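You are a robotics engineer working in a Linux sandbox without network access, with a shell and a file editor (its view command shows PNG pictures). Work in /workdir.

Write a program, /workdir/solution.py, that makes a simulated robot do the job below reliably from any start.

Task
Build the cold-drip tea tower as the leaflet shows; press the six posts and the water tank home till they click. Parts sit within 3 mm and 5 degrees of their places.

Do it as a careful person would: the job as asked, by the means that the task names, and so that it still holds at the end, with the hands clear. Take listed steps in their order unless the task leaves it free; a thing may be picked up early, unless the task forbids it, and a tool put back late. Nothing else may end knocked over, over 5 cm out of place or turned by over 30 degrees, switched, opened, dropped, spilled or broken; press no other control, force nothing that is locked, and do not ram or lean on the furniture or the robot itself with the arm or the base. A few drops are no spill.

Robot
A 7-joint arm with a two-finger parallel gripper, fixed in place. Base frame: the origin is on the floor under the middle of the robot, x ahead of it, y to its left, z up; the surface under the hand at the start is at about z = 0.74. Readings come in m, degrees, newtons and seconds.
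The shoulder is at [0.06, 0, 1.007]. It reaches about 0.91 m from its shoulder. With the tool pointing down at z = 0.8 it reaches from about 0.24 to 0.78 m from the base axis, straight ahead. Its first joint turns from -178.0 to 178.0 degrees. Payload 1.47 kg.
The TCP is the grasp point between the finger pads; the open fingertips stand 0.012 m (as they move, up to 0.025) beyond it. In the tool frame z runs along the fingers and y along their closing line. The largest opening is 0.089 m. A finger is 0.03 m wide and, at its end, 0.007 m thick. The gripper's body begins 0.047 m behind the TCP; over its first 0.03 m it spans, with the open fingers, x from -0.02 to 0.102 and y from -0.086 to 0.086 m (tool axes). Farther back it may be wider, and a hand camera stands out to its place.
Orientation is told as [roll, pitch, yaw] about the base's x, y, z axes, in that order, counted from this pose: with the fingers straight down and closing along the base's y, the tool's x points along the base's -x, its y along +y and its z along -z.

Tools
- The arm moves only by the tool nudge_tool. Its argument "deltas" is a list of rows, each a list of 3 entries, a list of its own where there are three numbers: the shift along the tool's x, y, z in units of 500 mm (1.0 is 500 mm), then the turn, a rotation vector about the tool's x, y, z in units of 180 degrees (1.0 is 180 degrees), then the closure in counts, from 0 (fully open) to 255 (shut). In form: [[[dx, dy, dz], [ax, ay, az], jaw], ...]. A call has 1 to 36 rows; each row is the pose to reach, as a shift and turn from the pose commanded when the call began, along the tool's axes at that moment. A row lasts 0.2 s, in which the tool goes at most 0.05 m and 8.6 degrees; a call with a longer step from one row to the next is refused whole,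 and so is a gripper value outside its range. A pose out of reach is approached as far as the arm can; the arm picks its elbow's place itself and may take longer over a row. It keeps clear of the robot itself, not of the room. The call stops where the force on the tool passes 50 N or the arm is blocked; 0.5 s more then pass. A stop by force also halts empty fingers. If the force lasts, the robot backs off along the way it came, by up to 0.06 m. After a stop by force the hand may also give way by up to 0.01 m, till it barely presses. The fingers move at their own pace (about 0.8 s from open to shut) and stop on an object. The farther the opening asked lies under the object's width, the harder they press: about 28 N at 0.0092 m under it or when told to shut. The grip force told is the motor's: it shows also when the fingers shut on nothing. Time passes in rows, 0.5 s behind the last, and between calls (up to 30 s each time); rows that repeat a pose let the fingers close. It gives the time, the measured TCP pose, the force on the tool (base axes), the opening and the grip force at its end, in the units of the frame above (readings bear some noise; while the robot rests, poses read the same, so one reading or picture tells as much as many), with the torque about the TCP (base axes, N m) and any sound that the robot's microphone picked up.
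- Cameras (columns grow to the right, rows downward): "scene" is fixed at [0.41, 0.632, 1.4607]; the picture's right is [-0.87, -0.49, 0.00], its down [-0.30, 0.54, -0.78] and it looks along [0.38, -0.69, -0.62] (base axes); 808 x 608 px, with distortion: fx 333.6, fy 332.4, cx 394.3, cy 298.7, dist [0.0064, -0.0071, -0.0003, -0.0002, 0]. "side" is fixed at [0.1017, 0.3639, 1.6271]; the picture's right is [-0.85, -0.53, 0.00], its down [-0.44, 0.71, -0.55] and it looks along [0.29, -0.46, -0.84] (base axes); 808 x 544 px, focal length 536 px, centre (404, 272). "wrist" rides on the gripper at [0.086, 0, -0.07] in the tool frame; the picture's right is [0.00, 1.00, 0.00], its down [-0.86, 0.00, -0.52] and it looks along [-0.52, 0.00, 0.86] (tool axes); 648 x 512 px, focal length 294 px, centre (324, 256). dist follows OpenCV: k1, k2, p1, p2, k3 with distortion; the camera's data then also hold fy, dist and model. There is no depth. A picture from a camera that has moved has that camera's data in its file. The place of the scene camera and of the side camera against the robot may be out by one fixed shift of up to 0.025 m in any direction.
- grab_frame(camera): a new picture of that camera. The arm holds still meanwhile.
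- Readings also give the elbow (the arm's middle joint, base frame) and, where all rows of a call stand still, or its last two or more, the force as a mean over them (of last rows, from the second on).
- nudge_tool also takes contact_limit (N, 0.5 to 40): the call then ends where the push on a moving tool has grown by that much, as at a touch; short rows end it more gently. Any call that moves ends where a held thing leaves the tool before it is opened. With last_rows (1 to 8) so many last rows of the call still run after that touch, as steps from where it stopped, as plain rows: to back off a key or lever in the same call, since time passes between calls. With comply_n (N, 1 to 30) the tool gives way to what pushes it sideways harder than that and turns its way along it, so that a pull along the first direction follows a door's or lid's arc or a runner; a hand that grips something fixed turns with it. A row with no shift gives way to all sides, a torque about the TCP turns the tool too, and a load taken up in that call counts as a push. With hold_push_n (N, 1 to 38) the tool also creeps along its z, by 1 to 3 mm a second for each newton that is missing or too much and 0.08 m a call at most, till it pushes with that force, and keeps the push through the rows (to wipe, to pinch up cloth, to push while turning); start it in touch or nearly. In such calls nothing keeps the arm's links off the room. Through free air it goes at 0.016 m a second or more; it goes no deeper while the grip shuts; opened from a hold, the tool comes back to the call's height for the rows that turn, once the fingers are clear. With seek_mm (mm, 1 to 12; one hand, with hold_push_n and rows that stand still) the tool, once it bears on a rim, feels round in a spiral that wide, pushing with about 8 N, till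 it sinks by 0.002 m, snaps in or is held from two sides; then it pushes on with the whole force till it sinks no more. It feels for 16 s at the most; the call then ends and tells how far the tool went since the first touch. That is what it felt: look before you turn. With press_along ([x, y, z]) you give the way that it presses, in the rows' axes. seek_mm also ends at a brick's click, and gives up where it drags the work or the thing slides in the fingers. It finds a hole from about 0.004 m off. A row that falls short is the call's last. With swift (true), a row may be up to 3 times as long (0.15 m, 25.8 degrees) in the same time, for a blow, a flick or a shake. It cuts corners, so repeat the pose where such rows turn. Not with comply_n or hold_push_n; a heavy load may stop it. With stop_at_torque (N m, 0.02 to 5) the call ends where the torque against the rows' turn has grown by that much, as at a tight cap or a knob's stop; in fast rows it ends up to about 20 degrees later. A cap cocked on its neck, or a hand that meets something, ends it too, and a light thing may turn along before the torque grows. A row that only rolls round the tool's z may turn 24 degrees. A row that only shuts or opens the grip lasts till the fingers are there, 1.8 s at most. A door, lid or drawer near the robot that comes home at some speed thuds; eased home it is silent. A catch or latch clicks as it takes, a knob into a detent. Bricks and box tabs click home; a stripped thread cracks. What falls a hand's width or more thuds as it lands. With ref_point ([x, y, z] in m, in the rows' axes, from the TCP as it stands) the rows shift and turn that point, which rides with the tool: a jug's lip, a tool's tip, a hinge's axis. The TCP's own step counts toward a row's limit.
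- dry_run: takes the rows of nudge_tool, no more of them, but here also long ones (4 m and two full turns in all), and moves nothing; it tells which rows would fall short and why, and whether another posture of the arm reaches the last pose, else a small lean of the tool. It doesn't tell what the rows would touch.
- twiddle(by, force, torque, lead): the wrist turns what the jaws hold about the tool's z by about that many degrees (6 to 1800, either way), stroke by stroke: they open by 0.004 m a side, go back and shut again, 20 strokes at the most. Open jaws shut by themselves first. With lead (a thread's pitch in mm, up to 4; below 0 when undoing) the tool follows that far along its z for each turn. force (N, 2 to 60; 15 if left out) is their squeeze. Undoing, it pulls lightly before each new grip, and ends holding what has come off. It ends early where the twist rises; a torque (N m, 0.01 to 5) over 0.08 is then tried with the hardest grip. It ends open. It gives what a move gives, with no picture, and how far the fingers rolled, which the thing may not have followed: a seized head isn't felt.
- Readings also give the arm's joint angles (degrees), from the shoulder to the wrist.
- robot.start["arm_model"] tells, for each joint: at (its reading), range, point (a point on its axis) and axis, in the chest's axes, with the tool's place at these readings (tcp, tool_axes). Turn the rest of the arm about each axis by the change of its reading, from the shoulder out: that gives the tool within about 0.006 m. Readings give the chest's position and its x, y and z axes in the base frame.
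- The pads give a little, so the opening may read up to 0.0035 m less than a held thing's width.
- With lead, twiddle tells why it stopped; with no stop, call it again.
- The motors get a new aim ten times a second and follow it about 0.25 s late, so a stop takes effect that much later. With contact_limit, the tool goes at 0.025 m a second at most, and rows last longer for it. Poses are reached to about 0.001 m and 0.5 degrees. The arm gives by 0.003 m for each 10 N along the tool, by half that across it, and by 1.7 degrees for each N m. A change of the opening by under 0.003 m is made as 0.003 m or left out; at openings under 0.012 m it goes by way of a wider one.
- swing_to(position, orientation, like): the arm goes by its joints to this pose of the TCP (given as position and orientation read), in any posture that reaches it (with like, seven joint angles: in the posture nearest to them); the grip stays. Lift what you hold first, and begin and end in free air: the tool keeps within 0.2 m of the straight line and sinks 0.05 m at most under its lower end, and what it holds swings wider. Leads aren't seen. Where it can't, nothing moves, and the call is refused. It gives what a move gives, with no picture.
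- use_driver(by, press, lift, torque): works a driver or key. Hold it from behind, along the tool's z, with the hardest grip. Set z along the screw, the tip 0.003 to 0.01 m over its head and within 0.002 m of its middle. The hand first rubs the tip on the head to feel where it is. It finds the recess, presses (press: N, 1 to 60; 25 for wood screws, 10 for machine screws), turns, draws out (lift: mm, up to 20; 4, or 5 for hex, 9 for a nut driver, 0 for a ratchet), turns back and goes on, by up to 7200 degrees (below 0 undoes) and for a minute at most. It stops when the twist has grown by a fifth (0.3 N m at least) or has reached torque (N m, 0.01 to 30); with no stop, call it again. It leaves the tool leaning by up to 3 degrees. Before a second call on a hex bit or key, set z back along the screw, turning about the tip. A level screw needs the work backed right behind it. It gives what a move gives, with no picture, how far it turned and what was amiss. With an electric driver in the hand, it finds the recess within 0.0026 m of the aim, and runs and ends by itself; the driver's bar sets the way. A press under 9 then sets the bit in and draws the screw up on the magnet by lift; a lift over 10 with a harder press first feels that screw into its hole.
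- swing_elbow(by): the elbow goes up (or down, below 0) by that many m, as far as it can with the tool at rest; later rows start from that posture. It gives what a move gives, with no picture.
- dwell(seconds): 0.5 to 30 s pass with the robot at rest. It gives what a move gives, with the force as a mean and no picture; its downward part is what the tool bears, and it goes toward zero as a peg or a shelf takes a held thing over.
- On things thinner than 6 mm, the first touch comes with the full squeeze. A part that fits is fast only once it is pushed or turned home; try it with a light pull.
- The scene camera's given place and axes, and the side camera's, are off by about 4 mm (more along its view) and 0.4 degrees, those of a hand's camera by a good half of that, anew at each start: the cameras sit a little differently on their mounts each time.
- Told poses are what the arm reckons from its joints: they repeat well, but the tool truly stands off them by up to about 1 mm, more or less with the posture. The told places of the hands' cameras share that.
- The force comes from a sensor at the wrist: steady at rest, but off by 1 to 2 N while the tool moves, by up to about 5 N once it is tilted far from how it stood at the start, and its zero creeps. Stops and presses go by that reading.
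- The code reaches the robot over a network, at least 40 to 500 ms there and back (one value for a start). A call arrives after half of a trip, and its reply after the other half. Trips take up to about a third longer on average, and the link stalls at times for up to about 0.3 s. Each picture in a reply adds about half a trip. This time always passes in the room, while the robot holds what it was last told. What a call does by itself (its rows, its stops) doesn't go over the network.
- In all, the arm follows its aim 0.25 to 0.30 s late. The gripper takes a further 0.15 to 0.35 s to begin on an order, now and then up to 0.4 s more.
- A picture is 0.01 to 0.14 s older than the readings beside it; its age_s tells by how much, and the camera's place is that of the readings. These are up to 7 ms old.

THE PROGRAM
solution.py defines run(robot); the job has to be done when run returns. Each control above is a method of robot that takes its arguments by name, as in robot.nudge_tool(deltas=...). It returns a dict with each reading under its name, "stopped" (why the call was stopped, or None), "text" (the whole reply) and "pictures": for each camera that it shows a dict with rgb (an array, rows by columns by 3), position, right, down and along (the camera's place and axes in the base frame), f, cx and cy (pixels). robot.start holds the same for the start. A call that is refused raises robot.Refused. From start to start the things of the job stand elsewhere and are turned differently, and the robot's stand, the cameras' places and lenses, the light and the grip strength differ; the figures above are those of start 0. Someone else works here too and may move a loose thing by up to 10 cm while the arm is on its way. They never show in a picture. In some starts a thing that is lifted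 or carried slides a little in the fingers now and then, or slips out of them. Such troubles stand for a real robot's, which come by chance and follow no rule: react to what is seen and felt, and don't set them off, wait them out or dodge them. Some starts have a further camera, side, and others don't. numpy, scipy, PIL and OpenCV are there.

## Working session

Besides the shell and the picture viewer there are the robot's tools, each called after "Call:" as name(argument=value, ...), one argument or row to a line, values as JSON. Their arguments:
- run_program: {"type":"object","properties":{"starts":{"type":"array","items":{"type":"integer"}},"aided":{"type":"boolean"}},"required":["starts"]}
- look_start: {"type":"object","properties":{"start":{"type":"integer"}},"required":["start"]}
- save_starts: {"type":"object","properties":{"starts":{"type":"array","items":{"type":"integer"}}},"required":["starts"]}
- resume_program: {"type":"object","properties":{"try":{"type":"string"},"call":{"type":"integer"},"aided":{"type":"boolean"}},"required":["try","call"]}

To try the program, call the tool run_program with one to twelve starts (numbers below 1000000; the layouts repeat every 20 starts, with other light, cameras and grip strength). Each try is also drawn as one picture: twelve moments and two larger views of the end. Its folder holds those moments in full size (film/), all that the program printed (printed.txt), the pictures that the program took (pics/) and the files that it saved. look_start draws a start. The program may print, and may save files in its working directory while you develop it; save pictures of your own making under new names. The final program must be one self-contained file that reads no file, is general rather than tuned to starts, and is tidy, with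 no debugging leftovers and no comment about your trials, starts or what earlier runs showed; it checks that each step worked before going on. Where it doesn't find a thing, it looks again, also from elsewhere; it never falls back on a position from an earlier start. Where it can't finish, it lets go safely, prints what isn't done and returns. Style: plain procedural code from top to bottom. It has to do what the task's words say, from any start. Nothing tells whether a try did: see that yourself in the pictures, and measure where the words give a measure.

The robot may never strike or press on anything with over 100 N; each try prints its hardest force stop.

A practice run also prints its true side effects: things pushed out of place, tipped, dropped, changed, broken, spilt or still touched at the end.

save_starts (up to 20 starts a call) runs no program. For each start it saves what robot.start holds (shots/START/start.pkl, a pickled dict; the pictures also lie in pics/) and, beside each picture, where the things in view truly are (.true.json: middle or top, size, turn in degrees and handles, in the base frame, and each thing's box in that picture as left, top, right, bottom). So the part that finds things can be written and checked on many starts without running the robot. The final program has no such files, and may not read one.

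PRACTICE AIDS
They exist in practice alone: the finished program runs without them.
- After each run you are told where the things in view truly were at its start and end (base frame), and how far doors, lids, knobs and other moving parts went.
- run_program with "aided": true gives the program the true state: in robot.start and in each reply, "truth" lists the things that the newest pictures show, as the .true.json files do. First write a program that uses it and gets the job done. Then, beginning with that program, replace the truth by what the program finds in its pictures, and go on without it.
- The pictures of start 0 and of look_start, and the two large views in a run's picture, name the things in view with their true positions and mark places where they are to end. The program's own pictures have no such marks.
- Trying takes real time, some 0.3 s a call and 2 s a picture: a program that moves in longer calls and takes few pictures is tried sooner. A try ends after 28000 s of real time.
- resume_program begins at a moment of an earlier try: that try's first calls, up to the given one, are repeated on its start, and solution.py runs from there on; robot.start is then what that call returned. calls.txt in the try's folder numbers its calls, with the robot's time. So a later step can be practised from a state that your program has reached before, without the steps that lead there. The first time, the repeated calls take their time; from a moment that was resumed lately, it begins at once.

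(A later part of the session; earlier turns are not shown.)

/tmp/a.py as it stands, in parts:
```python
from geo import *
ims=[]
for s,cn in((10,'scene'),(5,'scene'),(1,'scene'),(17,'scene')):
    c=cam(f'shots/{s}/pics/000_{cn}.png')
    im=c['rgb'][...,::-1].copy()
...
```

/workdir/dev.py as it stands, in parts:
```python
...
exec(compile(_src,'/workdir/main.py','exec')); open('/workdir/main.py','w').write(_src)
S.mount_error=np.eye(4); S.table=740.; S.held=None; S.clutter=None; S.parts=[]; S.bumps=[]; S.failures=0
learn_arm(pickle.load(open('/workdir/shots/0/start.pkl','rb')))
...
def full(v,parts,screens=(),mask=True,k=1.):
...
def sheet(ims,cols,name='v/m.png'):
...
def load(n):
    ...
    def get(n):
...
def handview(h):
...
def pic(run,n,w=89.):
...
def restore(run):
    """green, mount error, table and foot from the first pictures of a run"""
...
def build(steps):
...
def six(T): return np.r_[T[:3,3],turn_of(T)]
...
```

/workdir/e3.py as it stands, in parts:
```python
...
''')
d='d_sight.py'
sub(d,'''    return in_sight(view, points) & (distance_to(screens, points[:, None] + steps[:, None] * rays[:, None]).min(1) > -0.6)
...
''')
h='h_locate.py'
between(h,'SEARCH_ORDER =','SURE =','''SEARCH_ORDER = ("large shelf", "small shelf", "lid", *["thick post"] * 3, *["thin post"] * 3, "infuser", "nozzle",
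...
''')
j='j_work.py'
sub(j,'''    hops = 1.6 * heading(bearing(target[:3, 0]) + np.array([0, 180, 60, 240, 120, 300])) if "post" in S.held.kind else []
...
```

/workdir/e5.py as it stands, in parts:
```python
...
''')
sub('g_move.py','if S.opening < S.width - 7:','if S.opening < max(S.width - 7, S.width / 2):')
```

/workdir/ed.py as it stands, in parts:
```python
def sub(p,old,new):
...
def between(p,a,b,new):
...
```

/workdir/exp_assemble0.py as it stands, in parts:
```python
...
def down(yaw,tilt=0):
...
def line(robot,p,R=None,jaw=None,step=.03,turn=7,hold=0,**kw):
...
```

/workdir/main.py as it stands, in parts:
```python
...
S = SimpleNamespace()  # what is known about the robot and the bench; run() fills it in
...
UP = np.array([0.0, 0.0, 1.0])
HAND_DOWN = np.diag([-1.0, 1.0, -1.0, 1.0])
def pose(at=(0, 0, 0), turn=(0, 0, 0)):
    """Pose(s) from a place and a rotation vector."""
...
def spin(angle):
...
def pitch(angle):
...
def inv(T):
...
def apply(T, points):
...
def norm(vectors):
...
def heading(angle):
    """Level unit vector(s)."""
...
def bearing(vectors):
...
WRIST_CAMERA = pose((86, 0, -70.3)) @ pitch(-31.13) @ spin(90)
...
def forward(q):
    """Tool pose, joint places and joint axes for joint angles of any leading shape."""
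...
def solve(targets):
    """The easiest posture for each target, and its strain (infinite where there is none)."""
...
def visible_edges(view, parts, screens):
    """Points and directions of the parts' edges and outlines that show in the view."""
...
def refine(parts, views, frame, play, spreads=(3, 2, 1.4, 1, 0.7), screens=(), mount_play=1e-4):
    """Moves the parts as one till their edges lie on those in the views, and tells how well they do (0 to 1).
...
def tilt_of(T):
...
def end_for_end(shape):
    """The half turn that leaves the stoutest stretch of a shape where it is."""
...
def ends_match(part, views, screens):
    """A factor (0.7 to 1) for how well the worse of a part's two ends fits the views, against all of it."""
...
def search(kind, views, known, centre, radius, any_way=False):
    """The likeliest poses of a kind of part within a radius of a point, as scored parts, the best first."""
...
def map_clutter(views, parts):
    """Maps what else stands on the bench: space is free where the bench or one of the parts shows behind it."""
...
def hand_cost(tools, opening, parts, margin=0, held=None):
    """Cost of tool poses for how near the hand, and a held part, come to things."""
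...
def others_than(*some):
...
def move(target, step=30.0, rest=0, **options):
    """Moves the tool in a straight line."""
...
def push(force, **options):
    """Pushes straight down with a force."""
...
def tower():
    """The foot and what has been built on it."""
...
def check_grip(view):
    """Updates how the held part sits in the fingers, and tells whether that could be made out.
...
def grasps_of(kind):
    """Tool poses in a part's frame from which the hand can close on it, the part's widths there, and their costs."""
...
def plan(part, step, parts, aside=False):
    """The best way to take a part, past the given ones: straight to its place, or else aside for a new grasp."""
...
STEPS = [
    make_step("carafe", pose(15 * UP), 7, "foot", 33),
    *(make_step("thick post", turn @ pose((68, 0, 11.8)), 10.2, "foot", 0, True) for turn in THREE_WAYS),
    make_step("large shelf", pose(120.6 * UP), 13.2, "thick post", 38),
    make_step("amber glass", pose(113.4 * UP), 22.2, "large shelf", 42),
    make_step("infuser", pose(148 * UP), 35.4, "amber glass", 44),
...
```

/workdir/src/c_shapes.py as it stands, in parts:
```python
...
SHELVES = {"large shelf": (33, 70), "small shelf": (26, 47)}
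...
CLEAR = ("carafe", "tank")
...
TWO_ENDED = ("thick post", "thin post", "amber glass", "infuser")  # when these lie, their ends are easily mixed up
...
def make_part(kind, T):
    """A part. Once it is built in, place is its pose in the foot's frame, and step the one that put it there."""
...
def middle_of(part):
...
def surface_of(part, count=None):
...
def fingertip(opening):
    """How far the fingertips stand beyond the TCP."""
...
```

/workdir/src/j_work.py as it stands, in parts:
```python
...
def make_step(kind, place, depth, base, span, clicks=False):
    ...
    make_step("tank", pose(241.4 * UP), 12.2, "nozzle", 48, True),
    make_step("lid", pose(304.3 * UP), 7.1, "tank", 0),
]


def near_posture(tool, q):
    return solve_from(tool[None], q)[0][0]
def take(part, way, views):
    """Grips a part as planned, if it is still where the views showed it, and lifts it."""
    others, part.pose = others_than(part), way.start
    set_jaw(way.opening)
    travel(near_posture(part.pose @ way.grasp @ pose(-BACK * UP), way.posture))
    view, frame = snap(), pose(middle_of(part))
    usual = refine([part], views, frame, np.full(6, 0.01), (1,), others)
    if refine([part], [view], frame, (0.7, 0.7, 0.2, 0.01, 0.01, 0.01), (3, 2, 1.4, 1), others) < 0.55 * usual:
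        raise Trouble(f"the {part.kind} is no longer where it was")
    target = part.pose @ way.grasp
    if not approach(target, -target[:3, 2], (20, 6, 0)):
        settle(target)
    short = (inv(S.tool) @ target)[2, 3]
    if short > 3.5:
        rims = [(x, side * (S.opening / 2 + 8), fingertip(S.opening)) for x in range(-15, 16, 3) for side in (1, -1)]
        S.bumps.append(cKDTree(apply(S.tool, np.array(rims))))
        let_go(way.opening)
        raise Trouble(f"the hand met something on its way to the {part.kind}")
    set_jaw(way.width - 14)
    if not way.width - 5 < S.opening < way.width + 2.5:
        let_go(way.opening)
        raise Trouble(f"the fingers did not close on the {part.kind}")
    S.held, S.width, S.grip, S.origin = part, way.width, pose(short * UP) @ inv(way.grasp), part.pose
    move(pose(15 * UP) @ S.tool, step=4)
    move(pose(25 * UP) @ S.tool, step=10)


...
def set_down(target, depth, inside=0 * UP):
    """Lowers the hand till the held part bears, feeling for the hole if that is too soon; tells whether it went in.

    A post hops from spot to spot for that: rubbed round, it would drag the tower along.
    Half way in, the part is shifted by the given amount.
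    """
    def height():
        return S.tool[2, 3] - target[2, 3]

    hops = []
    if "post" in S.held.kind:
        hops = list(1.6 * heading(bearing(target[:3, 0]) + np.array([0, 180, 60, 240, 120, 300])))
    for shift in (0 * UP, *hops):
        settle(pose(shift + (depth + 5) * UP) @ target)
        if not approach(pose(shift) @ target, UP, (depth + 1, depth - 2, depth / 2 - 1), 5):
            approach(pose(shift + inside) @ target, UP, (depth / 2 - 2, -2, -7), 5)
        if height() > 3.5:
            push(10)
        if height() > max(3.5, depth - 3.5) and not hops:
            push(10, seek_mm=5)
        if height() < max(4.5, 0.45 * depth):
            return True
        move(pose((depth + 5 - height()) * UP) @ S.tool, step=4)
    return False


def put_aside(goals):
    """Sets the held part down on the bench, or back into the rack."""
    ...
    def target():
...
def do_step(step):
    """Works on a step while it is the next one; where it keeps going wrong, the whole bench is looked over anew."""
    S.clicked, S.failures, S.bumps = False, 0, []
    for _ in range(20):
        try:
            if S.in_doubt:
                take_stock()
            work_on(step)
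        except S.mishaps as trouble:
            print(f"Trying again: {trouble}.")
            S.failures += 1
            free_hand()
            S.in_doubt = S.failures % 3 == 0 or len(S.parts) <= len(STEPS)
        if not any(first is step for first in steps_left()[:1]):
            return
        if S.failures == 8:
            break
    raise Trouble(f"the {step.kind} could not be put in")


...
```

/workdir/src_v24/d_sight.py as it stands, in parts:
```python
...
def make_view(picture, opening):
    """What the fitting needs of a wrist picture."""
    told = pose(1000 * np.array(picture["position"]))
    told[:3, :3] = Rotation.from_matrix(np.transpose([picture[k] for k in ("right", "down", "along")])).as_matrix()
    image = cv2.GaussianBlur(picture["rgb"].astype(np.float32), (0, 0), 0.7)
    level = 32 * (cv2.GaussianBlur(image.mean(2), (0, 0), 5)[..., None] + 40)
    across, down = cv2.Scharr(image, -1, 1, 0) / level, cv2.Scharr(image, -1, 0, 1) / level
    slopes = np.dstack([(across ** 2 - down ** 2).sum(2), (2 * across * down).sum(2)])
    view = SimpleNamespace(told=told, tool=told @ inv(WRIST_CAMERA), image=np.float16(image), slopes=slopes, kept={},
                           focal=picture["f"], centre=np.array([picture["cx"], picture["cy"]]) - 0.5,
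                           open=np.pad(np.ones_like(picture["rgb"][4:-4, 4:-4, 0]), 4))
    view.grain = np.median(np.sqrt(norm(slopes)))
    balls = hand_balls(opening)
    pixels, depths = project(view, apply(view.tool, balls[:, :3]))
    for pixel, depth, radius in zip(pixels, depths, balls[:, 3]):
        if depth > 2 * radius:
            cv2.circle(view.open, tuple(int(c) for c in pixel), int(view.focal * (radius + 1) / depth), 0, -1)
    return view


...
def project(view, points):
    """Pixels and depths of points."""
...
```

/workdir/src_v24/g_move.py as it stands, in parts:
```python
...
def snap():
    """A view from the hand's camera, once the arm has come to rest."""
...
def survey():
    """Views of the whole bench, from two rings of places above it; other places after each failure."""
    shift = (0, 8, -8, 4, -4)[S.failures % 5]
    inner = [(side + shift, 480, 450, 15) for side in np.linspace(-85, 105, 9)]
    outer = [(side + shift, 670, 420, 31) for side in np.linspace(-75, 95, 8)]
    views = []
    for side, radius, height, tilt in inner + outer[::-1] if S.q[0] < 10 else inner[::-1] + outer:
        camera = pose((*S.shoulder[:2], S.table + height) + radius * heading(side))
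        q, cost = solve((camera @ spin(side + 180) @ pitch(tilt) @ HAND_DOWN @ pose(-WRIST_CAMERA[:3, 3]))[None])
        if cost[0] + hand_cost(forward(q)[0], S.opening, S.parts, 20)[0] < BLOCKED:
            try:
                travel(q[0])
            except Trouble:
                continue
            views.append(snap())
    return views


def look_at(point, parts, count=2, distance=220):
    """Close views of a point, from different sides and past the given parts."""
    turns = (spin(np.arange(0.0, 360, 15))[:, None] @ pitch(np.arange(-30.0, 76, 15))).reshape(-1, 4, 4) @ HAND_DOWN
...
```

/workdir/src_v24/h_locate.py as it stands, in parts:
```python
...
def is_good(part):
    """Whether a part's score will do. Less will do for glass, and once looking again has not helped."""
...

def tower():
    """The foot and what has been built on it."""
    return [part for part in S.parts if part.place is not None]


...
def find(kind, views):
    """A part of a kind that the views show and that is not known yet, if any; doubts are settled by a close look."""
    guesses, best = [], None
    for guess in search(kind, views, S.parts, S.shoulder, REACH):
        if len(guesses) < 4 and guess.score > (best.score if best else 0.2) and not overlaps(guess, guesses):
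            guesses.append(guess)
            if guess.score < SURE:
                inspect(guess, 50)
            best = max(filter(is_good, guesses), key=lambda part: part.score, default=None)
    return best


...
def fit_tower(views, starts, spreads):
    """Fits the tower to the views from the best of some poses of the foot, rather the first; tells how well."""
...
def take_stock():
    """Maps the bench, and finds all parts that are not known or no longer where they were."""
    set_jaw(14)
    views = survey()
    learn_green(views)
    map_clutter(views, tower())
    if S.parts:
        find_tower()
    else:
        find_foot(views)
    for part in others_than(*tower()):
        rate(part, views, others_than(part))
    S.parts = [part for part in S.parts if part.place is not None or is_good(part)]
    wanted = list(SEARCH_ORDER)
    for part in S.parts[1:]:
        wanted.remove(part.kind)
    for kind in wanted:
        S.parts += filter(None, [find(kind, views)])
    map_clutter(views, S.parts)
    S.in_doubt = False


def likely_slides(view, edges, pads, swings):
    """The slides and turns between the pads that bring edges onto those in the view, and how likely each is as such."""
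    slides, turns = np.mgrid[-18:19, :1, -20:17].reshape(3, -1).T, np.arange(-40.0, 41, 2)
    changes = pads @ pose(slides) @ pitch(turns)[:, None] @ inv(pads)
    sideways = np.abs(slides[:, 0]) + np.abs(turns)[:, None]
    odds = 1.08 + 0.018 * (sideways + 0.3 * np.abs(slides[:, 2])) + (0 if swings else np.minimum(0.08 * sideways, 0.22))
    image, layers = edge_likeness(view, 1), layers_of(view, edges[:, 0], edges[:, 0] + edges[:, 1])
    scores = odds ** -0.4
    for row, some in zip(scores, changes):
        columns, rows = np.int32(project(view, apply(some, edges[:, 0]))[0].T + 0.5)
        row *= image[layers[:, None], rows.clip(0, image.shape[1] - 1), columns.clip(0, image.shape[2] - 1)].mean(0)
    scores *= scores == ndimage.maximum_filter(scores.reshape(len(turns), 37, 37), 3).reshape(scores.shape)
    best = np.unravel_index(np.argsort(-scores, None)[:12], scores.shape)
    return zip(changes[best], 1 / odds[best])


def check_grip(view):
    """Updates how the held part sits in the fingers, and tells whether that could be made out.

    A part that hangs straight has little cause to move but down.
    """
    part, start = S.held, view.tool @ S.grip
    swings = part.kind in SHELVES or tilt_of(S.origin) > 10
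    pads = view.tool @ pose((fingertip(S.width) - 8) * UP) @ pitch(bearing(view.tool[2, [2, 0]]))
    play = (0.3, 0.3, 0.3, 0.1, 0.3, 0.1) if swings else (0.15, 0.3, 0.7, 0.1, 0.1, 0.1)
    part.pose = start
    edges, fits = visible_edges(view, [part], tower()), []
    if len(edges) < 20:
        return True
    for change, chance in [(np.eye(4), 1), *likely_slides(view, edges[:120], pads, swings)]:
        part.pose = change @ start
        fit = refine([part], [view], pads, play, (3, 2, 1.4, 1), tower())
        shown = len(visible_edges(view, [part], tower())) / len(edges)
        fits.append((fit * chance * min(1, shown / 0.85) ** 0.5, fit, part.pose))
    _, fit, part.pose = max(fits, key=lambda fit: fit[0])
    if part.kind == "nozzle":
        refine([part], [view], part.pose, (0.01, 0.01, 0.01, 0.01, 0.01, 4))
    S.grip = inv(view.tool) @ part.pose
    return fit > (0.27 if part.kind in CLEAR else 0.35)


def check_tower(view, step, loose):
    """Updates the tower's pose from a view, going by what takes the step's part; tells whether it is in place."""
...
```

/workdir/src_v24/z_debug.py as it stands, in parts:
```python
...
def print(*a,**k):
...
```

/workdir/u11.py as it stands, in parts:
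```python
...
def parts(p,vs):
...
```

```bash
cd /workdir; cp -r src src_v25; python - <<'E'
from ed import *
sub('j_work.py','''    hops = []
    if "post" in S.held.kind:
        hops = list(1.6 * heading(bearing(target[:3, 0]) + np.array([0, 180, 60, 240, 120, 300])))
    for shift in (0 * UP, *hops):
''','''    hops = [length * heading(bearing(target[:3, 1]) + way) for length, way in HOPS if "post" in S.held.kind]
    for shift in (0 * UP, *hops):
''')
sub('j_work.py','''            return True
        move(pose((depth + 5 - height()) * UP) @ S.tool, step=4)
    return False
''','''            return True
        S.jarred = True
        push(1)  # lifted straight out of a push, the part would turn in the fingers
        move(pose((depth + 5 - height()) * UP) @ S.tool, step=4)
    return False
''')
sub('j_work.py','''    make_step("lid", pose(304.3 * UP), 7.1, "tank", 0),
]
''','''    make_step("lid", pose(304.3 * UP), 7.1, "tank", 0),
]
# Where a post's hole is felt for: how far off, and at what angle to the fingers' closing line.
HOPS = [(1.6, way) for way in (90, 270, 150, 330, 30, 210)] + [(3.2, 90), (3.2, 270)]
''')
sub('j_work.py','''    S.held, S.width, S.grip, S.origin = part, way.width, pose(short * UP) @ inv(way.grasp), part.pose
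''','''    S.held, S.width, S.grip, S.origin = part, way.width, pose(short * UP) @ inv(way.grasp), part.pose
    S.jarred = False
''')
sub('h_locate.py','''    odds = 1.08 + 0.018 * (sideways + 0.3 * np.abs(slides[:, 2])) + (0 if swings else np.minimum(0.08 * sideways, 0.22))
''','''    odds = 1.08 + (0.007 if S.jarred else 0.018) * (sideways + 0.3 * np.abs(slides[:, 2]))
    odds += 0 if swings else np.minimum(0.08 * sideways, 0.22)
''')
sub('h_locate.py','''    A part that hangs straight has little cause to move but down.
''','''    A part that hangs straight, and has not been jarred on a rim, has little cause to move but down.
''')
sub('h_locate.py','''swings = part.kind in SHELVES or tilt_of(S.origin) > 10
''','''swings = part.kind in SHELVES or tilt_of(S.origin) > 10 or S.jarred
''')
E
sed -i 's/S.failures=0$/S.failures=0; S.jarred=False/' dev.py; head -5 dev.py; cat hand3.py; cat u41.py | head -40
```

```text
import glob,pickle,time,json,os,sys
_src=''.join(open(f).read() for f in sorted(glob.glob('/workdir/src/[a-w]_*.py')))
exec(compile(_src,'/workdir/main.py','exec')); open('/workdir/main.py','w').write(_src)
S.mount_error=np.eye(4); S.table=740.; S.held=None; S.clutter=None; S.parts=[]; S.bumps=[]; S.failures=0; S.jarred=False
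learn_arm(pickle.load(open('/workdir/shots/0/start.pkl','rb')))
from dev import *
out=[]
for d in sorted(glob.glob('runs/01[58]_*')+glob.glob('runs/02*')):
    L=pickle.load(open(d+'/log.pkl','rb')); k=0
    for n,(c,png,w,st,held,truth) in enumerate(L[0]):
        if held is None: k=0; continue
        tr=truth.get('things',[]) if isinstance(truth,dict) else truth or []
        if k<1: out.append(dict(run=d[5:],n=n,k=k,c=c,png=png,w=w,st=st,kind=held[0],grip=held[1],mount=L[2],table=L[3],truth=[t for t in tr if NAMES.get(t['name'])==held[0]],
              origin=min((T for kk,T,pl in L[0][n-1][3] if kk==held[0] and pl is None),key=lambda T:norm(T[:3,3]-pickle.loads(pickle.dumps(np.array(L[0][n-1][0]['position'])*1000))))))
        k+=1
pickle.dump(out,open('hand3.pkl','wb')); print(len(out))
from dev import *
run='026_start1004'; restore(run); print(six(S.parts[0].pose),six(S.mount_error))
build(range(8))
for k in (8,9,10): print(k,(S.parts[0].pose@STEPS[k].place)[:3,3])
build([8]) 
ims=[]
for n in (583,590,633,640,709,778,846,902):
    v=pic(run,n,15); S.width=15
    part=make_part('thin post',np.eye(4)); S.held=part
    gs,ws,cs=grasps_of('thin post')
    g=[g for g,w in zip(gs,ws) if w==15 and abs(g[0,3])<8 and g[2,3]>80]
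    g=min(g,key=lambda g:tilt_of(v.tool@inv(g)))
    for sw in (0,1):
        S.grip=inv(g); S.origin=pitch(90*sw); ok=check_grip(v)
        fit=refine([make_part('thin post',part.pose)],[v],part.pose,np.full(6,.01),(1,),tower())
        print(n,sw,ok,'%.2f'%fit,six(inv(v.tool@inv(g))@part.pose),part.pose[:3,3],180-tilt_of(v.tool))
    im=v.rgb[...,::-1][60:460,174:474]; ims.append(label(cv2.resize(im,None,fx=1.3,fy=1.3,interpolation=cv2.INTER_CUBIC),str(n)))
sheet(ims,4)
```

```bash
cd /workdir; export OMP_NUM_THREADS=1 OPENBLAS_NUM_THREADS=1; cat > u50.py <<'E'
from dev import *
for run,built,ns in (('026_start1004',[8],(583,590,633,640,709,778,846,902)),('026_start1018',[8,9],(669,674,742,813))):
  restore(run); build(range(8)); build(built)
  for n in ns:
    v=pic(run,n,15); S.width=15
    part=make_part('thin post',np.eye(4)); S.held=part
    gs,ws,cs=grasps_of('thin post')
    g=[g for g,w in zip(gs,ws) if w==15 and abs(g[0,3])<8 and g[2,3]>80]
    g=min(g,key=lambda g:tilt_of(v.tool@inv(g)))
    for j in (0,1):
        S.grip=inv(g); S.origin=np.eye(4); S.jarred=j; ok=check_grip(v)
        fit=refine([make_part('thin post',part.pose)],[v],part.pose,np.full(6,.01),(1,),tower())
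        print(n,j,ok,'%.2f'%fit,six(inv(v.tool@inv(g))@part.pose))
E
python u50.py; cat > u51.py <<'E'
from dev import *
H=pickle.load(open('hand3.pkl','rb'))
for h in H:
    if h['kind'] in ('amber glass','infuser') and 30<tilt_of(h['origin'])<150:
        v,p=handview(h); S.origin=h['origin']; S.jarred=False
        check_grip(v); f=refine([p],[v],p.pose,np.full(6,.01),(1,),tower()); e=ends_match(p,[v],tower())
        tr=h['truth'][0].get('tilt') if h['truth'] else None; t0=tilt_of(p.pose)
        S.grip=h['grip']@end_for_end(p.shape); check_grip(v); f2=refine([p],[v],p.pose,np.full(6,.01),(1,),tower()); e2=ends_match(p,[v],tower())
        print(h['run'],h['n'],h['kind'],'tilt %.0f true %s'%(t0,tr),'right %.2f %.2f rev %.2f %.2f'%(f,e,f2,e2))
E
python u51.py
```

```text
583 0 True 0.69 [ 0.08 -0.51 -1.06 -0.05 -0.05  0.  ]
583 1 True 0.69 [ 0.29 -0.5  -0.65 -0.05 -0.43 -0.  ]
590 0 True 0.69 [ 0.03 -0.27 -1.08  0.03 -0.03 -0.  ]
590 1 True 0.70 [ 0.17 -0.27 -0.68  0.03 -0.39  0.  ]
633 0 True 0.67 [ 0.05 -0.12  0.48  0.09 -0.    0.  ]
633 1 True 0.67 [ 0.19 -0.12  0.32  0.09  0.05  0.  ]
640 0 True 0.66 [ 0.01 -0.19  0.64  0.06  0.02  0.  ]
640 1 True 0.66 [ 0.09 -0.19  0.39  0.06  0.14  0.  ]
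709 0 True 0.57 [-0.05 -0.34  0.55 -0.05  0.02  0.  ]
709 1 True 0.69 [-2.83 -0.35  0.31 -0.05  3.97  0.  ]
778 0 True 0.53 [ 0.   -0.39  0.87 -0.14  0.    0.  ]
778 1 True 0.71 [-3.17 -0.48 -0.13 -0.14  6.38  0.01]
846 0 True 0.50 [ 0.07 -0.26  1.17 -0.06 -0.01  0.  ]
846 1 True 0.73 [-4.55 -0.42  0.1  -0.07  7.84  0.  ]
902 0 False 0.28 [-1.02  0.13  8.82  0.01  0.01 -0.  ]
902 1 False 0.29 [-3.49  0.08  8.84 -0.01  1.93 -0.  ]
669 0 True 0.65 [-0.07 -0.14 -0.6   0.01  0.04  0.  ]
669 1 True 0.66 [-0.45 -0.14 -0.53  0.01  0.22  0.  ]
674 0 True 0.63 [-0.14 -0.06 -0.59  0.03  0.06  0.  ]
674 1 True 0.66 [-0.87 -0.06 -0.48  0.04  0.45 -0.  ]
742 0 True 0.60 [-0.03 -0.07  0.45  0.09  0.02  0.  ]
742 1 True 0.71 [-6.59 -0.03 -0.1   0.11  6.18 -0.01]
813 0 True 0.46 [-0.03 -0.12 -0.24  0.06  0.01  0.  ]
813 1 True 0.70 [-16.96  -0.01   2.37   0.03  16.09  -0.  ]
015_start65 68 amber glass tilt 6 true 7 right 0.66 1.00 rev 0.36 0.94
015_start70 123 amber glass tilt 88 true 90 right 0.46 1.00 rev 0.35 0.79
015_start70 127 amber glass tilt 91 true 91 right 0.57 1.00 rev 0.40 0.79
015_start70 131 amber glass tilt 90 true 91 right 0.55 0.99 rev 0.39 0.79
015_start70 135 amber glass tilt 90 true 90 right 0.58 1.00 rev 0.41 0.78
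015_start70 171 amber glass tilt 90 true 90 right 0.55 1.00 rev 0.40 0.78
015_start70 175 amber glass tilt 90 true 91 right 0.54 1.00 rev 0.49 0.80
015_start70 179 amber glass tilt 90 true 90 right 0.55 1.00 rev 0.40 0.77
015_start70 213 amber glass tilt 91 true 90 right 0.49 1.00 rev 0.38 0.77
015_start70 217 amber glass tilt 90 true 90 right 0.54 1.00 rev 0.39 0.76
015_start70 221 amber glass tilt 90 true 90 right 0.64 0.99 rev 0.44 0.77
018_start90 74 amber glass tilt 87 true 87 right 0.50 1.00 rev 0.39 0.76
018_start90 78 amber glass tilt 0 true 2 right 0.59 1.00 rev 0.43 0.76
020_start70 81 amber glass tilt 90 true 91 right 0.46 0.86 rev 0.37 0.76
020_start70 85 amber glass tilt 0 true 1 right 0.47 1.00 rev 0.36 0.77
```

```bash
cd /workdir; export OMP_NUM_THREADS=1 OPENBLAS_NUM_THREADS=1; python - <<'E'
from ed import *
between('h_locate.py','def check_grip(view):','def check_tower(','''def fit_in_fingers(part, view):
    """Moves a held part to where the view shows it between the pads, and tells how well it fits there.

    A part that hangs straight, and has not been jarred on a rim, has little cause to move but down.
    """
    start, swings = part.pose, part.kind in SHELVES or tilt_of(S.origin) > 10 or S.jarred
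    pads = view.tool @ pose((fingertip(S.width) - 8) * UP) @ pitch(bearing(view.tool[2, [2, 0]]))
    play = (0.3, 0.3, 0.3, 0.1, 0.3, 0.1) if swings else (0.15, 0.3, 0.7, 0.1, 0.1, 0.1)
    edges, fits = visible_edges(view, [part], tower()), []
    if len(edges) < 20:
        return 0.4
    for change, chance in [(np.eye(4), 1), *likely_slides(view, edges[:120], pads, swings)]:
        part.pose = change @ start
        fit = refine([part], [view], pads, play, (3, 2, 1.4, 1), tower())
        shown = len(visible_edges(view, [part], tower())) / len(edges)
        fits.append((fit * chance * min(1, shown / 0.85) ** 0.5, fit, part.pose))
    _, fit, part.pose = max(fits, key=lambda fit: fit[0])
    return fit


def check_grip(view):
    """Updates how the held part sits in the fingers, and tells whether that could be made out."""
    part = S.held
    part.pose = view.tool @ S.grip
    reverse = make_part(part.kind, part.pose @ end_for_end(part.shape))
    fit = fit_in_fingers(part, view)
    if part.kind in TWO_ENDED and 30 < tilt_of(S.origin) < 150:
        other = fit_in_fingers(reverse, view)
        print('   both %.2f %.2f  %.2f %.2f'%(fit,ends_match(part, [view], tower()),other,ends_match(reverse, [view], tower())))
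        if other * ends_match(reverse, [view], tower()) > 1.15 * fit * ends_match(part, [view], tower()):
            fit, part.pose = other, reverse.pose
    if part.kind == "nozzle":
        refine([part], [view], part.pose, (0.01, 0.01, 0.01, 0.01, 0.01, 4))
    S.grip = inv(view.tool) @ part.pose
    return fit > (0.27 if part.kind in CLEAR else 0.35)


''')
E
cat > u51.py <<'E'
from dev import *
H=pickle.load(open('hand3.pkl','rb'))
for h in H:
    if h['kind'] in TWO_ENDED and 30<tilt_of(h['origin'])<150:
        v,p=handview(h); S.origin=h['origin']; S.jarred=False
        print(h['run'],h['n'],h['kind'],end=' '); check_grip(v)
E
python u51.py; python pm.py 026_start1013 484 570 6; grep -n "amber\|Trying" runs/026_start1013/printed.txt | head
```

```text
015_start65 68 amber glass    both 0.66 1.00  0.37 0.94
015_start70 123 amber glass    both 0.46 1.00  0.35 0.79
015_start70 127 amber glass    both 0.56 1.00  0.40 0.79
015_start70 131 amber glass    both 0.55 0.99  0.38 0.79
015_start70 135 amber glass    both 0.58 1.00  0.41 0.78
015_start70 171 amber glass    both 0.55 1.00  0.40 0.78
015_start70 175 amber glass    both 0.54 1.00  0.49 0.80
015_start70 179 amber glass    both 0.54 1.00  0.40 0.77
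015_start70 213 amber glass    both 0.49 1.00  0.38 0.78
015_start70 217 amber glass    both 0.54 1.00  0.39 0.76
015_start70 221 amber glass    both 0.64 0.99  0.44 0.77
015_start72 89 thick post    both 0.85 1.00  0.58 0.83
015_start72 95 thick post    both 0.65 0.86  0.62 0.94
018_start80 181 thick post    both 0.70 1.00  0.52 0.89
018_start80 238 thin post    both 0.70 0.99  0.51 0.96
018_start90 74 amber glass    both 0.49 1.00  0.39 0.76
018_start90 78 amber glass    both 0.59 1.00  0.42 0.76
018_start91 47 thick post    both 0.77 1.00  0.66 0.92
018_start91 107 thin post    both 0.68 0.98  0.55 0.86
020_start70 81 amber glass    both 0.45 0.85  0.37 0.76
020_start70 85 amber glass    both 0.47 1.00  0.36 0.77
1:Trying again: the amber glass is no longer where it was.
2:Trying again: the amber glass does not sit in its place.
3:Trying again: the amber glass is not in sight.
4:Trying again: the hand met something on its way to the amber glass.
5:Trying again: the hand met something on its way to the amber glass.
6:Trying again: the fingers did not close on the amber glass.
7:Trying again: the fingers did not close on the amber glass.
8:Trying again: the fingers did not close on the amber glass.
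9:Stopping: the amber glass could not be put in.
10:Not built in: amber glass, infuser, dish, thin post, thin post, thin post, small shelf, nozzle, tank, lid.
```

View /workdir/v/m.png

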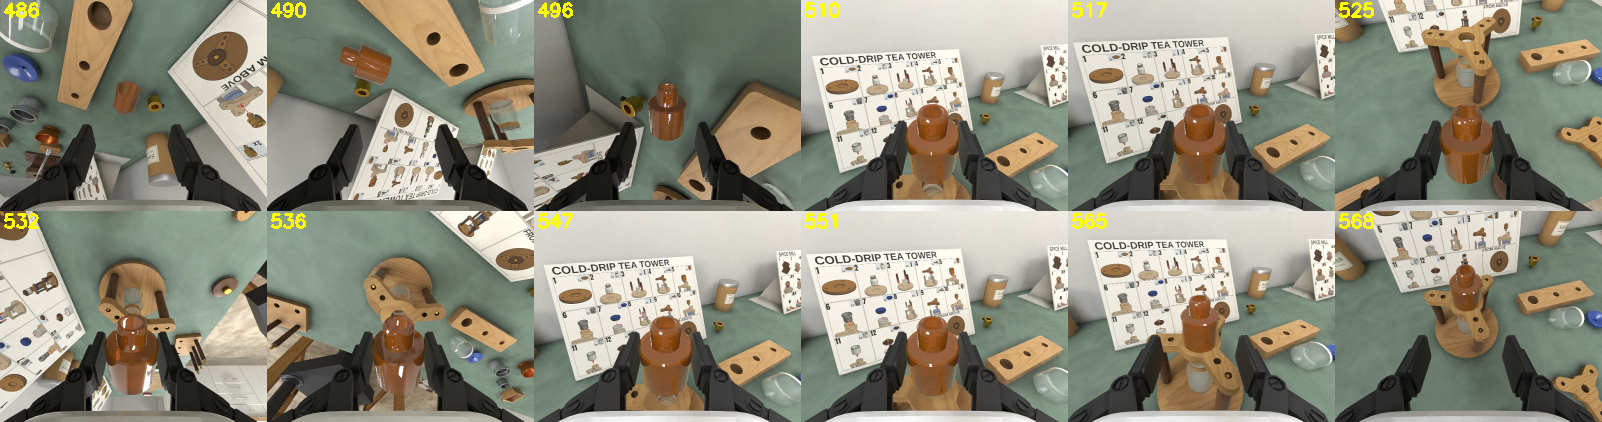

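```bash
cd /workdir; export OMP_NUM_THREADS=1 OPENBLAS_NUM_THREADS=1; cat > u52.py <<'E'
from dev import *
run='026_start1013'; restore(run); build(range(5))
gs,ws,cs=grasps_of('amber glass')
v0=pic(run,517,52); goal=S.parts[0].pose@STEPS[5].place
g=min(gs,key=lambda g:norm((v0.tool@inv(g))[:3,3]-goal[:3,3]-28.2*UP)+tilt_of(v0.tool@inv(g)))
print(six(inv(goal)@v0.tool@inv(g)))
for n in (510,517,525,532,547,551):
    v=pic(run,n,52); S.width=52; p=S.held=make_part('amber glass',np.eye(4)); S.grip=inv(g); S.origin=pitch(90)
    print(n,check_grip(v),tilt_of(p.pose))
E
python u52.py
```

```text
[-0.64  2.29 29.91  1.7  -1.75 90.32]
   both 0.47 1.00  0.58 1.00
510 True 179.44484743793362
   both 0.48 1.00  0.64 0.97
517 True 178.2125591213249
   both 0.39 1.00  0.55 0.99
525 True 150.15109198326078
   both 0.39 1.00  0.60 1.00
532 True 77.09341589883552
   both 0.45 1.00  0.60 0.99
547 True 177.77276101671185
   both 0.47 1.00  0.63 0.97
551 True 177.66376825082313
```

```bash
cd /workdir; export OMP_NUM_THREADS=1 OPENBLAS_NUM_THREADS=1; python - <<'E'
from ed import *
sub('h_locate.py','''        print('   both %.2f %.2f  %.2f %.2f'%(fit,ends_match(part, [view], tower()),other,ends_match(reverse, [view], tower())))
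''','')
sub('h_locate.py','''    if part.kind in TWO_ENDED and 30 < tilt_of(S.origin) < 150:
''','''    if part.kind in ("amber glass", "infuser") and 30 < tilt_of(S.origin) < 150:
''')
E
cat runs/026_start1004/printed.txt | head; python pm.py 026_start1004 846 1000 7
```

```text
Trying again: the infuser has come off the tower.
The tower is built.
```

View /workdir/v/m.png

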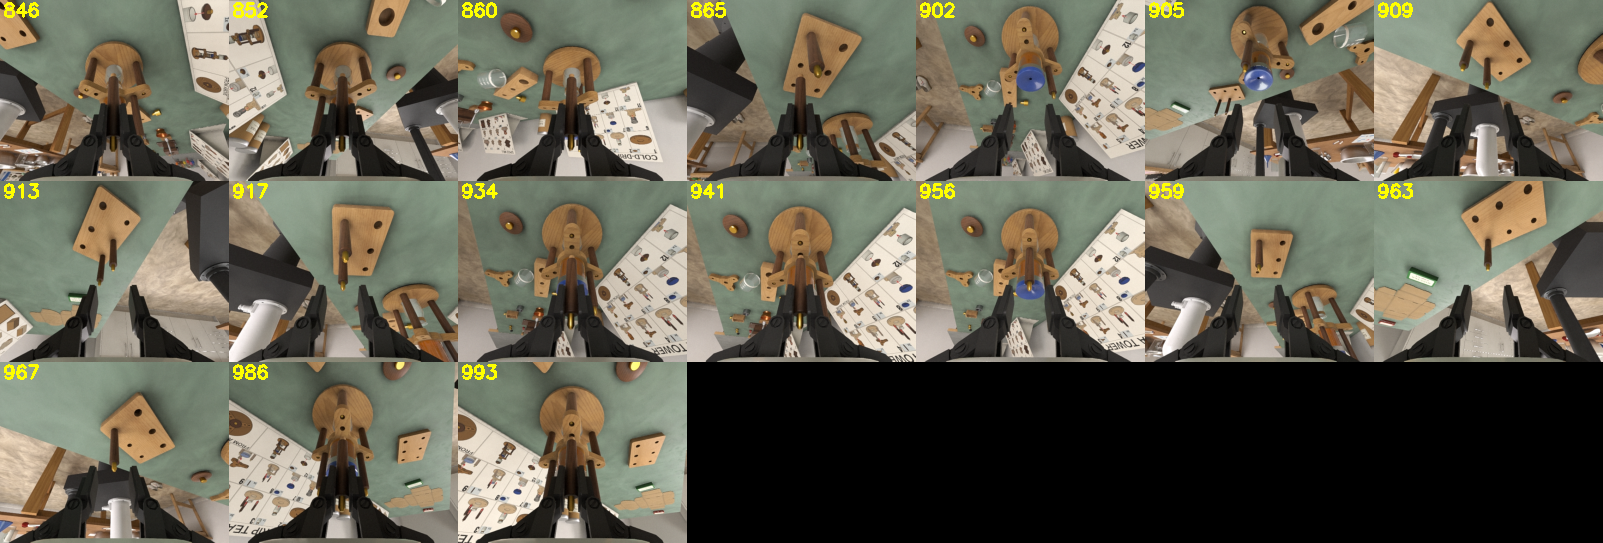

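```bash
cd /workdir; export OMP_NUM_THREADS=1 OPENBLAS_NUM_THREADS=1; python - <<'E'
from ed import *
sub('d_sight.py','''    pixels, depths = project(view, apply(view.tool, balls[:, :3]))
    for pixel, depth, radius in zip(pixels, depths, balls[:, 3]):
        if depth > 2 * radius:
            cv2.circle(view.open, tuple(int(c) for c in pixel), int(view.focal * (radius + 1) / depth), 0, -1)
    return view
''','''    mask_out(view, apply(view.tool, balls[:, :3]), balls[:, 3])
    return view


def mask_out(view, centres, radii):
    """Marks what some balls cover in a view as not to be seen."""
    pixels, depths = project(view, centres)
    for pixel, (depth, radius) in zip(pixels.astype(int).tolist(), np.broadcast(depths, radii)):
        if depth > 2 * radius:
            cv2.circle(view.open, pixel, int(view.focal * (radius + 1) / depth), 0, -1)
''')
sub('g_move.py','''            views.append(snap())
        except Trouble:
            costs[best] = np.inf
''','''            views.append(snap())
            if S.held:
                mask_out(views[-1], surface_of(S.held), 3)
        except Trouble:
            costs[best] = np.inf
''')
sub('g_move.py','''    """Views of the whole bench, from two rings of places above it; other places after each failure."""
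    shift = (0, 8, -8, 4, -4)[S.failures % 5]
    inner = [(side + shift, 480, 450, 15) for side in np.linspace(-85, 105, 9)]
    outer = [(side + shift, 670, 420, 31) for side in np.linspace(-75, 95, 8)]
    views = []
    for side, radius, height, tilt in inner + outer[::-1] if S.q[0] < 10 else inner[::-1] + outer:
        camera''','''    """Views of the whole bench, from three rings of places above it; other places after each failure."""
    places = [(side, 480, 450, 15) for side in np.linspace(-85, 105, 9)]
    places += [(side, 670, 420, 31) for side in np.linspace(95, -75, 8)]
    places += [(side, 400, 430, 0) for side in np.linspace(-70, 90, 6)]
    views = []
    for side, radius, height, tilt in places if S.q[0] < 10 else places[::-1]:
        side += (0, 8, -8, 4, -4)[S.failures % 5]
        camera''')
sub('h_locate.py','''def tower():''','''def credit(part):
    """A part's score, or less where the hand has failed more than once to take it."""
    return part.score * (0.8 if sum(norm(middle_of(part) - spot) < 30 for spot in S.misses) > 1 else 1)


def tower():''')
sub('h_locate.py','''guess.score > (best.score if best else 0.2)''','''guess.score > (credit(best) if best else 0.2)''')
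sub('h_locate.py','''key=lambda part: part.score, default=None)''','''key=credit, default=None)''')
sub('h_locate.py','''    S.parts = [part for part in S.parts if part.place is not None or is_good(part)]
''','''    S.parts = [part for part in S.parts if part.place is not None or is_good(part) and credit(part) == part.score]
''')
sub('j_work.py','''    others, part.pose = others_than(part), way.start
''','''    others, part.pose = others_than(part), way.start
    S.misses.append(middle_of(part))
''')
sub('j_work.py','''    S.jarred = False
''','''    S.jarred, S.misses = False, []
''')
sub('j_work.py','''    S.clicked, S.failures, S.bumps = False, 0, []
''','''    S.clicked, S.failures, S.bumps, S.misses = False, 0, [], []
''')
E
sed -i 's/S.jarred=False$/S.jarred=False; S.misses=[]/' dev.py
cat > u53.py <<'E'
from dev import *
run='026_start1004'; restore(run); build(range(9))
gs,ws,cs=grasps_of('thin post')
v=pic(run,778,15); g=min([g for g,w in zip(gs,ws) if w==15 and abs(g[0,3])<8 and g[2,3]>80],key=lambda g:tilt_of(v.tool@inv(g)))
for m in (0,1):
    vs=[pic(run,n,15) for n in (846,852,860)]
    for v in vs:
        held=make_part('thin post',v.tool@inv(g))
        if m: mask_out(v,surface_of(held),3)
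    fit=fit_tower(vs,[S.parts[0].pose],(3,2,1.4,1)); print('tower %.2f'%fit)
    for part in tower()[1:]:
        copy = make_part(part.kind, part.pose)
        print(part.kind,'%.2f'%refine([copy], vs, part.pose, np.repeat([0.7, 0.01], 3), (2, 1), others_than(part)+[held]),sum(len(visible_edges(v,[copy],others_than(part)+[held])) for v in vs),end='; ')
    print()
sheet([full(v,tower()[7:9],screens=tower()) for v in vs],3)
for side in np.linspace(-70,90,6):
    camera = pose((*S.shoulder[:2], S.table + 430) + 400 * heading(side))
    q, cost = solve((camera @ spin(side + 180) @ pitch(0) @ HAND_DOWN @ pose(-WRIST_CAMERA[:3, 3]))[None]); print(q.round(),cost,hand_cost(forward(q)[0],14,[],20))
E
python u53.py
```

```text
tower 0.53
carafe 0.43 386; thick post 0.67 135; thick post 0.75 131; thick post 0.80 130; large shelf 0.74 558; amber glass 0.34 55; infuser 0.06 38; dish 0.16 140; thin post 0.77 98; 
tower 0.68
carafe 0.50 186; thick post 0.69 120; thick post 0.80 120; thick post 0.86 120; large shelf 0.81 495; amber glass 0.61 22; infuser 0.00 0; dish 0.00 0; thin post 0.76 89; 
[[-70. -31.  -0. 124.  -0.  87.  -0.]] [0.] [0.]
[[-38. -31.  -0. 124.  -0.  87.  -0.]] [0.] [0.]
[[ -6. -31.  -0. 124.  -0.  87.  -0.]] [0.] [0.]
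[[ 26. -31.  -0. 124.  -0.  87.  -0.]] [0.] [0.]
[[ 58. -31.  -0. 124.  -0.  87.  -0.]] [0.] [0.]
[[ 90. -31.  -0. 124.  -0.  87.  -0.]] [0.] [0.]
```

View /workdir/v/m.png

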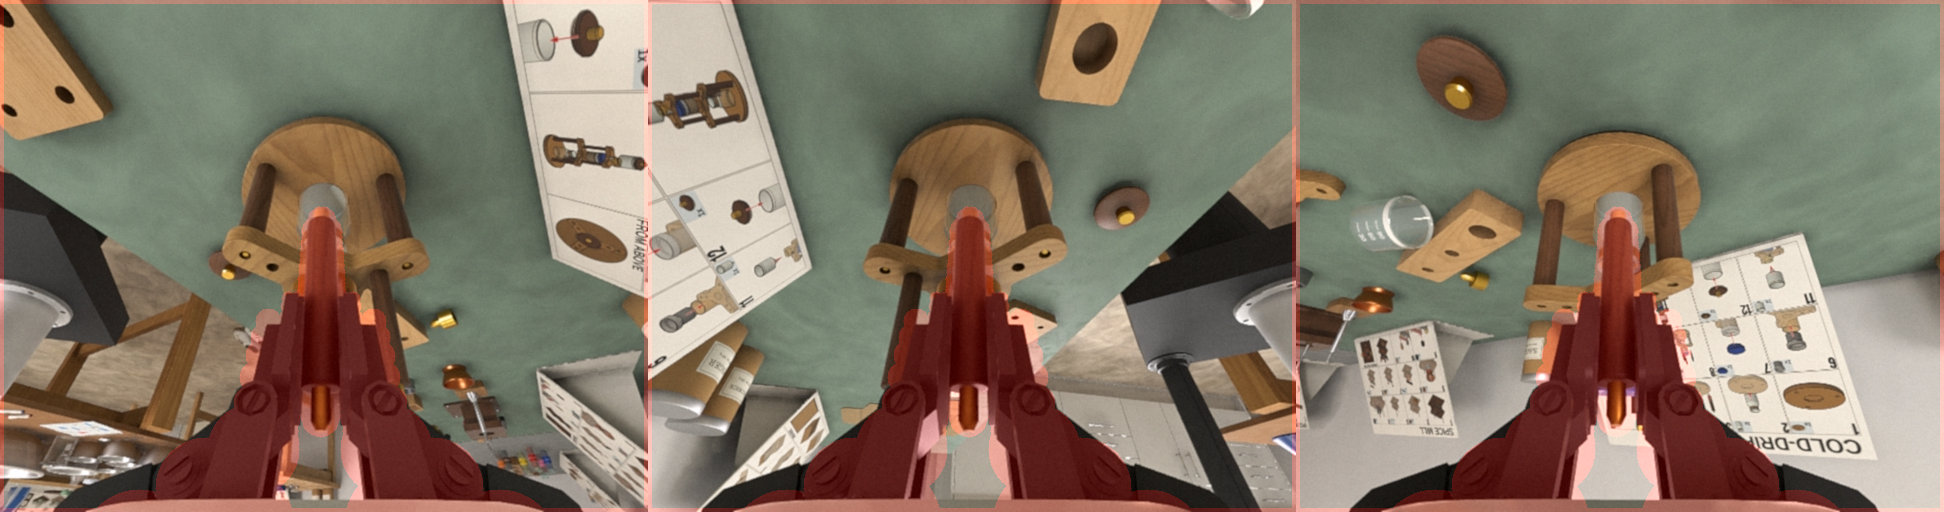

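```bash
cd /workdir; export OMP_NUM_THREADS=1 OPENBLAS_NUM_THREADS=1; cat > u54.py <<'E'
from dev import *
S.chance=np.random.default_rng(0)
for run,steps,kind,k,pair,w in (('026_start1013',range(5),'amber glass',5,(568,574),74),('026_start1018',range(10),'thin post',10,(872,877),37)):
    sv=restore(run); map_clutter(sv,tower()); build(steps); others=list(S.parts)
    vs=[pic(run,n,w) for n in pair]
    p=make_part(kind,S.parts[0].pose@STEPS[k].place)
    f=search(kind,vs,others,middle_of(p),130,kind=='thin post')[0]; S.parts.append(f)
    print(kind,f.score,middle_of(f),tilt_of(f.pose))
    for S.failures in (0,1,2):
        t=time.time(); r=plan(f,STEPS[k],others); print('plan cost %.1f tilt %.0f open %.0f w %.0f'%(r.cost,180-tilt_of(r.grasp),r.opening,r.width),r.grasp[:3,3],r.posture.round(),'' if r.rest is None else ('REST',r.rest[0][:3,3],tilt_of(r.rest[0])),'%.0fs'%(time.time()-t))
E
python u54.py; ls found3*.pkl | head -3; cat a.py
```

```text
amber glass 0.48425626226401786 [472.71 448.3  905.41] 179.99636220103568
plan cost 13.7 tilt 90 open 74 w 52 [16.31  0.   52.  ] [20. 49.  2. 90. 82. 94. 41.]  4s
plan cost 14.2 tilt 90 open 74 w 52 [16.31  0.   52.  ] [20. 49.  2. 90. 82. 94. 41.]  4s
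plan cost 15.2 tilt 90 open 74 w 52 [16.31  0.   52.  ] [20. 49.  2. 90. 82. 94. 41.]  4s
thin post 0.5030296003329775 [410.52 370.39 922.72] 32.08335539100018
plan cost 9.1 tilt 30 open 37 w 15 [-19.15   0.    77.17] [ 45.  13.   0. 102.   2.  71. 125.]  8s
plan cost 9.3 tilt 30 open 37 w 15 [-19.15   0.    77.17] [ 45.  13.   0. 102.   2.  71. 125.]  9s
plan cost 9.4 tilt 30 open 37 w 15 [-19.15   0.    77.17] [ 45.  13.   0. 102.   2.  71. 125.]  9s
found30.pkl
found31.pkl
found32.pkl
from dev import *
GT=pickle.load(open('gt.pkl','rb'))
if len(sys.argv)==1:
  for k in SHAPES: print(k,len(attitudes(k,False)),len(attitudes(k,True)),np.unique(tilt_of(attitudes(k,False)).round()),end='; ')
ORDER=SEARCH_ORDER
for n in map(int,sys.argv[1:]):
    vs,_=load(n); vs=[v for v in vs if v.tag!='foot']; gt=[make_part(*a) for a in GT[n][0]]; S.mount_error=GT[n][1]; learn_green(vs)
    known=[]; t=time.time(); s=''
    for k in ORDER:
        f=search(k,vs,known,S.shoulder,REACH); need=1; s+=' |'+k[:4]
        def desc(p):
            d=[(norm(middle_of(p)-middle_of(g)),g) for g in gt]; d,g=min(d,key=lambda x:x[0])
            a=angle_between(p.pose[:3,2],g.pose[:3,2])
            return ' %.2f%s'%(p.score,('' if d<4 and a<6 else '(%.0f,%.0f)'%(d,a)) if g.kind==k and d<40 else '['+g.kind[:5]+']' if d<40 else '-')
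        for p in f:
            if not overlaps(p,known):
                if need: known.append(p); s+=desc(p); need-=1
                else: s+=' >'+desc(p); break
        s+=' MISS'*need
    print(n,'%.0fs'%(time.time()-t),s,flush=True)
    pickle.dump([(p.kind,p.pose) for p in known],open(f'found{n}.pkl','wb'))
```

```bash
cd /workdir; export OMP_NUM_THREADS=1 OPENBLAS_NUM_THREADS=1; (python a.py 20 24 25 30 33 > o1.txt &  python a.py 21 28 35 37 38 > o2.txt; wait); cat o1.txt o2.txt; sh build.sh src/z_debug.py
```

```text
20 101s  |larg 0.71 > 0.39[small] |smal 0.72 > 0.29- |lid 0.42(12,136) > 0.36- |thic 0.53 > 0.51 |thic 0.51 > 0.35- |thic 0.36- > 0.32[thin ] |thin 0.59 > 0.58 |thin 0.58 > 0.55 |thin 0.56 > 0.37- |infu 0.64 > 0.38(25,82) |nozz 0.56(7,0) > 0.25- |tank 0.49 > 0.23(18,146) |dish 0.79 > 0.41(27,162) |ambe 0.62 > 0.44- |cara 0.50 > 0.24-
24 96s  |larg 0.69 > 0.24[small] |smal 0.72 > 0.25- |lid 0.52 > 0.32- |thic 0.57 > 0.49 |thic 0.49 > 0.45 |thic 0.45 > 0.33- |thin 0.53 > 0.49 |thin 0.48 > 0.36- |thin 0.36- > 0.30- |infu 0.70 > 0.28- |nozz 0.70 > 0.31(22,144) |tank 0.57 > 0.25[caraf] |dish 0.47(6,165) |ambe 0.65 > 0.46- |cara 0.34 > 0.24-
25 93s  |larg 0.69 > 0.35[small] |smal 0.58 > 0.27- |lid 0.78 > 0.38- |thic 0.53 > 0.50 |thic 0.50 > 0.47 |thic 0.47 > 0.30- |thin 0.52 > 0.39 |thin 0.39 > 0.32- |thin 0.38 > 0.32- |infu 0.56 > 0.24- |nozz 0.77 > 0.33[lid] |tank 0.23- > 0.21- |dish 0.80 > 0.17[infus] |ambe 0.53 > 0.41- |cara 0.37 > 0.22-
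30 93s  |larg 0.61 > 0.25[small] |smal 0.49 > 0.24- |lid 0.65 > 0.36- |thic 0.48 > 0.48 |thic 0.48 > 0.45 |thic 0.45 > 0.27- |thin 0.46 > 0.45 |thin 0.45 > 0.45 |thin 0.46 > 0.29- |infu 0.59 > 0.27[tank] |nozz 0.66 > 0.29- |tank 0.52(1,27) > 0.29- |dish 0.77 |ambe 0.58 > 0.37- |cara 0.35 > 0.21-
33 88s  |larg 0.69 > 0.36[small] |smal 0.70 > 0.26- |lid 0.71 > 0.34- |thic 0.53 > 0.50 |thic 0.50 > 0.48 |thic 0.49 > 0.33- |thin 0.58 > 0.47 |thin 0.48 > 0.46 |thin 0.48 > 0.29- |infu 0.69 > 0.25[tank] |nozz 0.71 > 0.27- |tank 0.53 > 0.30- |dish 0.83 |ambe 0.56 > 0.51- |cara 0.41 > 0.22-
21 91s  |larg 0.66 > 0.35[small] |smal 0.70 > 0.23- |lid 0.68 > 0.29- |thic 0.54 > 0.53 |thic 0.53 > 0.51 |thic 0.51 > 0.31- |thin 0.52 > 0.51 |thin 0.51 > 0.50 |thin 0.50 > 0.31- |infu 0.62 > 0.25- |nozz 0.70 > 0.28- |tank 0.51 > 0.21- |dish 0.80 |ambe 0.56 > 0.37- |cara 0.35 > 0.22-
28 90s  |larg 0.71 > 0.39[small] |smal 0.73 > 0.27- |lid 0.71 > 0.36- |thic 0.58 > 0.56 |thic 0.58 > 0.54 |thic 0.56 > 0.33- |thin 0.60 > 0.59 |thin 0.59 > 0.56 |thin 0.56 > 0.30- |infu 0.63 > 0.28[tank] |nozz 0.74 > 0.33- |tank 0.57 > 0.19- |dish 0.83 > 0.29(22,154) |ambe 0.59 > 0.39- |cara 0.43 > 0.21-
35 92s  |larg 0.66 > 0.38[small] |smal 0.71 > 0.25- |lid 0.72 > 0.30- |thic 0.56 > 0.51 |thic 0.51 > 0.48 |thic 0.49 > 0.31- |thin 0.57 > 0.56 |thin 0.56 > 0.52 |thin 0.52 > 0.31- |infu 0.71 > 0.24- |nozz 0.74 > 0.25- |tank 0.56 > 0.32- |dish 0.84 > 0.17- |ambe 0.58 > 0.41- |cara 0.38 > 0.24-
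37 78s  |larg 0.65 > 0.35[small] |smal 0.71 > 0.25- |lid 0.68 > 0.34- |thic 0.55 > 0.52 |thic 0.52 > 0.50 |thic 0.51 > 0.29- |thin 0.58 > 0.56 |thin 0.56 > 0.54 |thin 0.54 > 0.27- |infu 0.65 > 0.21- |nozz 0.73 > 0.28- |tank 0.50(9,151) > 0.22- |dish 0.82 > 0.14- |ambe 0.53 > 0.44- |cara 0.38 > 0.20-
38 84s  |larg 0.66 > 0.36[small] |smal 0.69 > 0.25- |lid 0.71 > 0.37- |thic 0.54 > 0.51 |thic 0.51 > 0.49 |thic 0.49 > 0.31- |thin 0.57 > 0.52 |thin 0.53 > 0.49 |thin 0.50 > 0.29- |infu 0.68 > 0.24- |nozz 0.70 > 0.27- |tank 0.54 > 0.25- |dish 0.83 > 0.17- |ambe 0.60 > 0.52- |cara 0.42 > 0.24-
```

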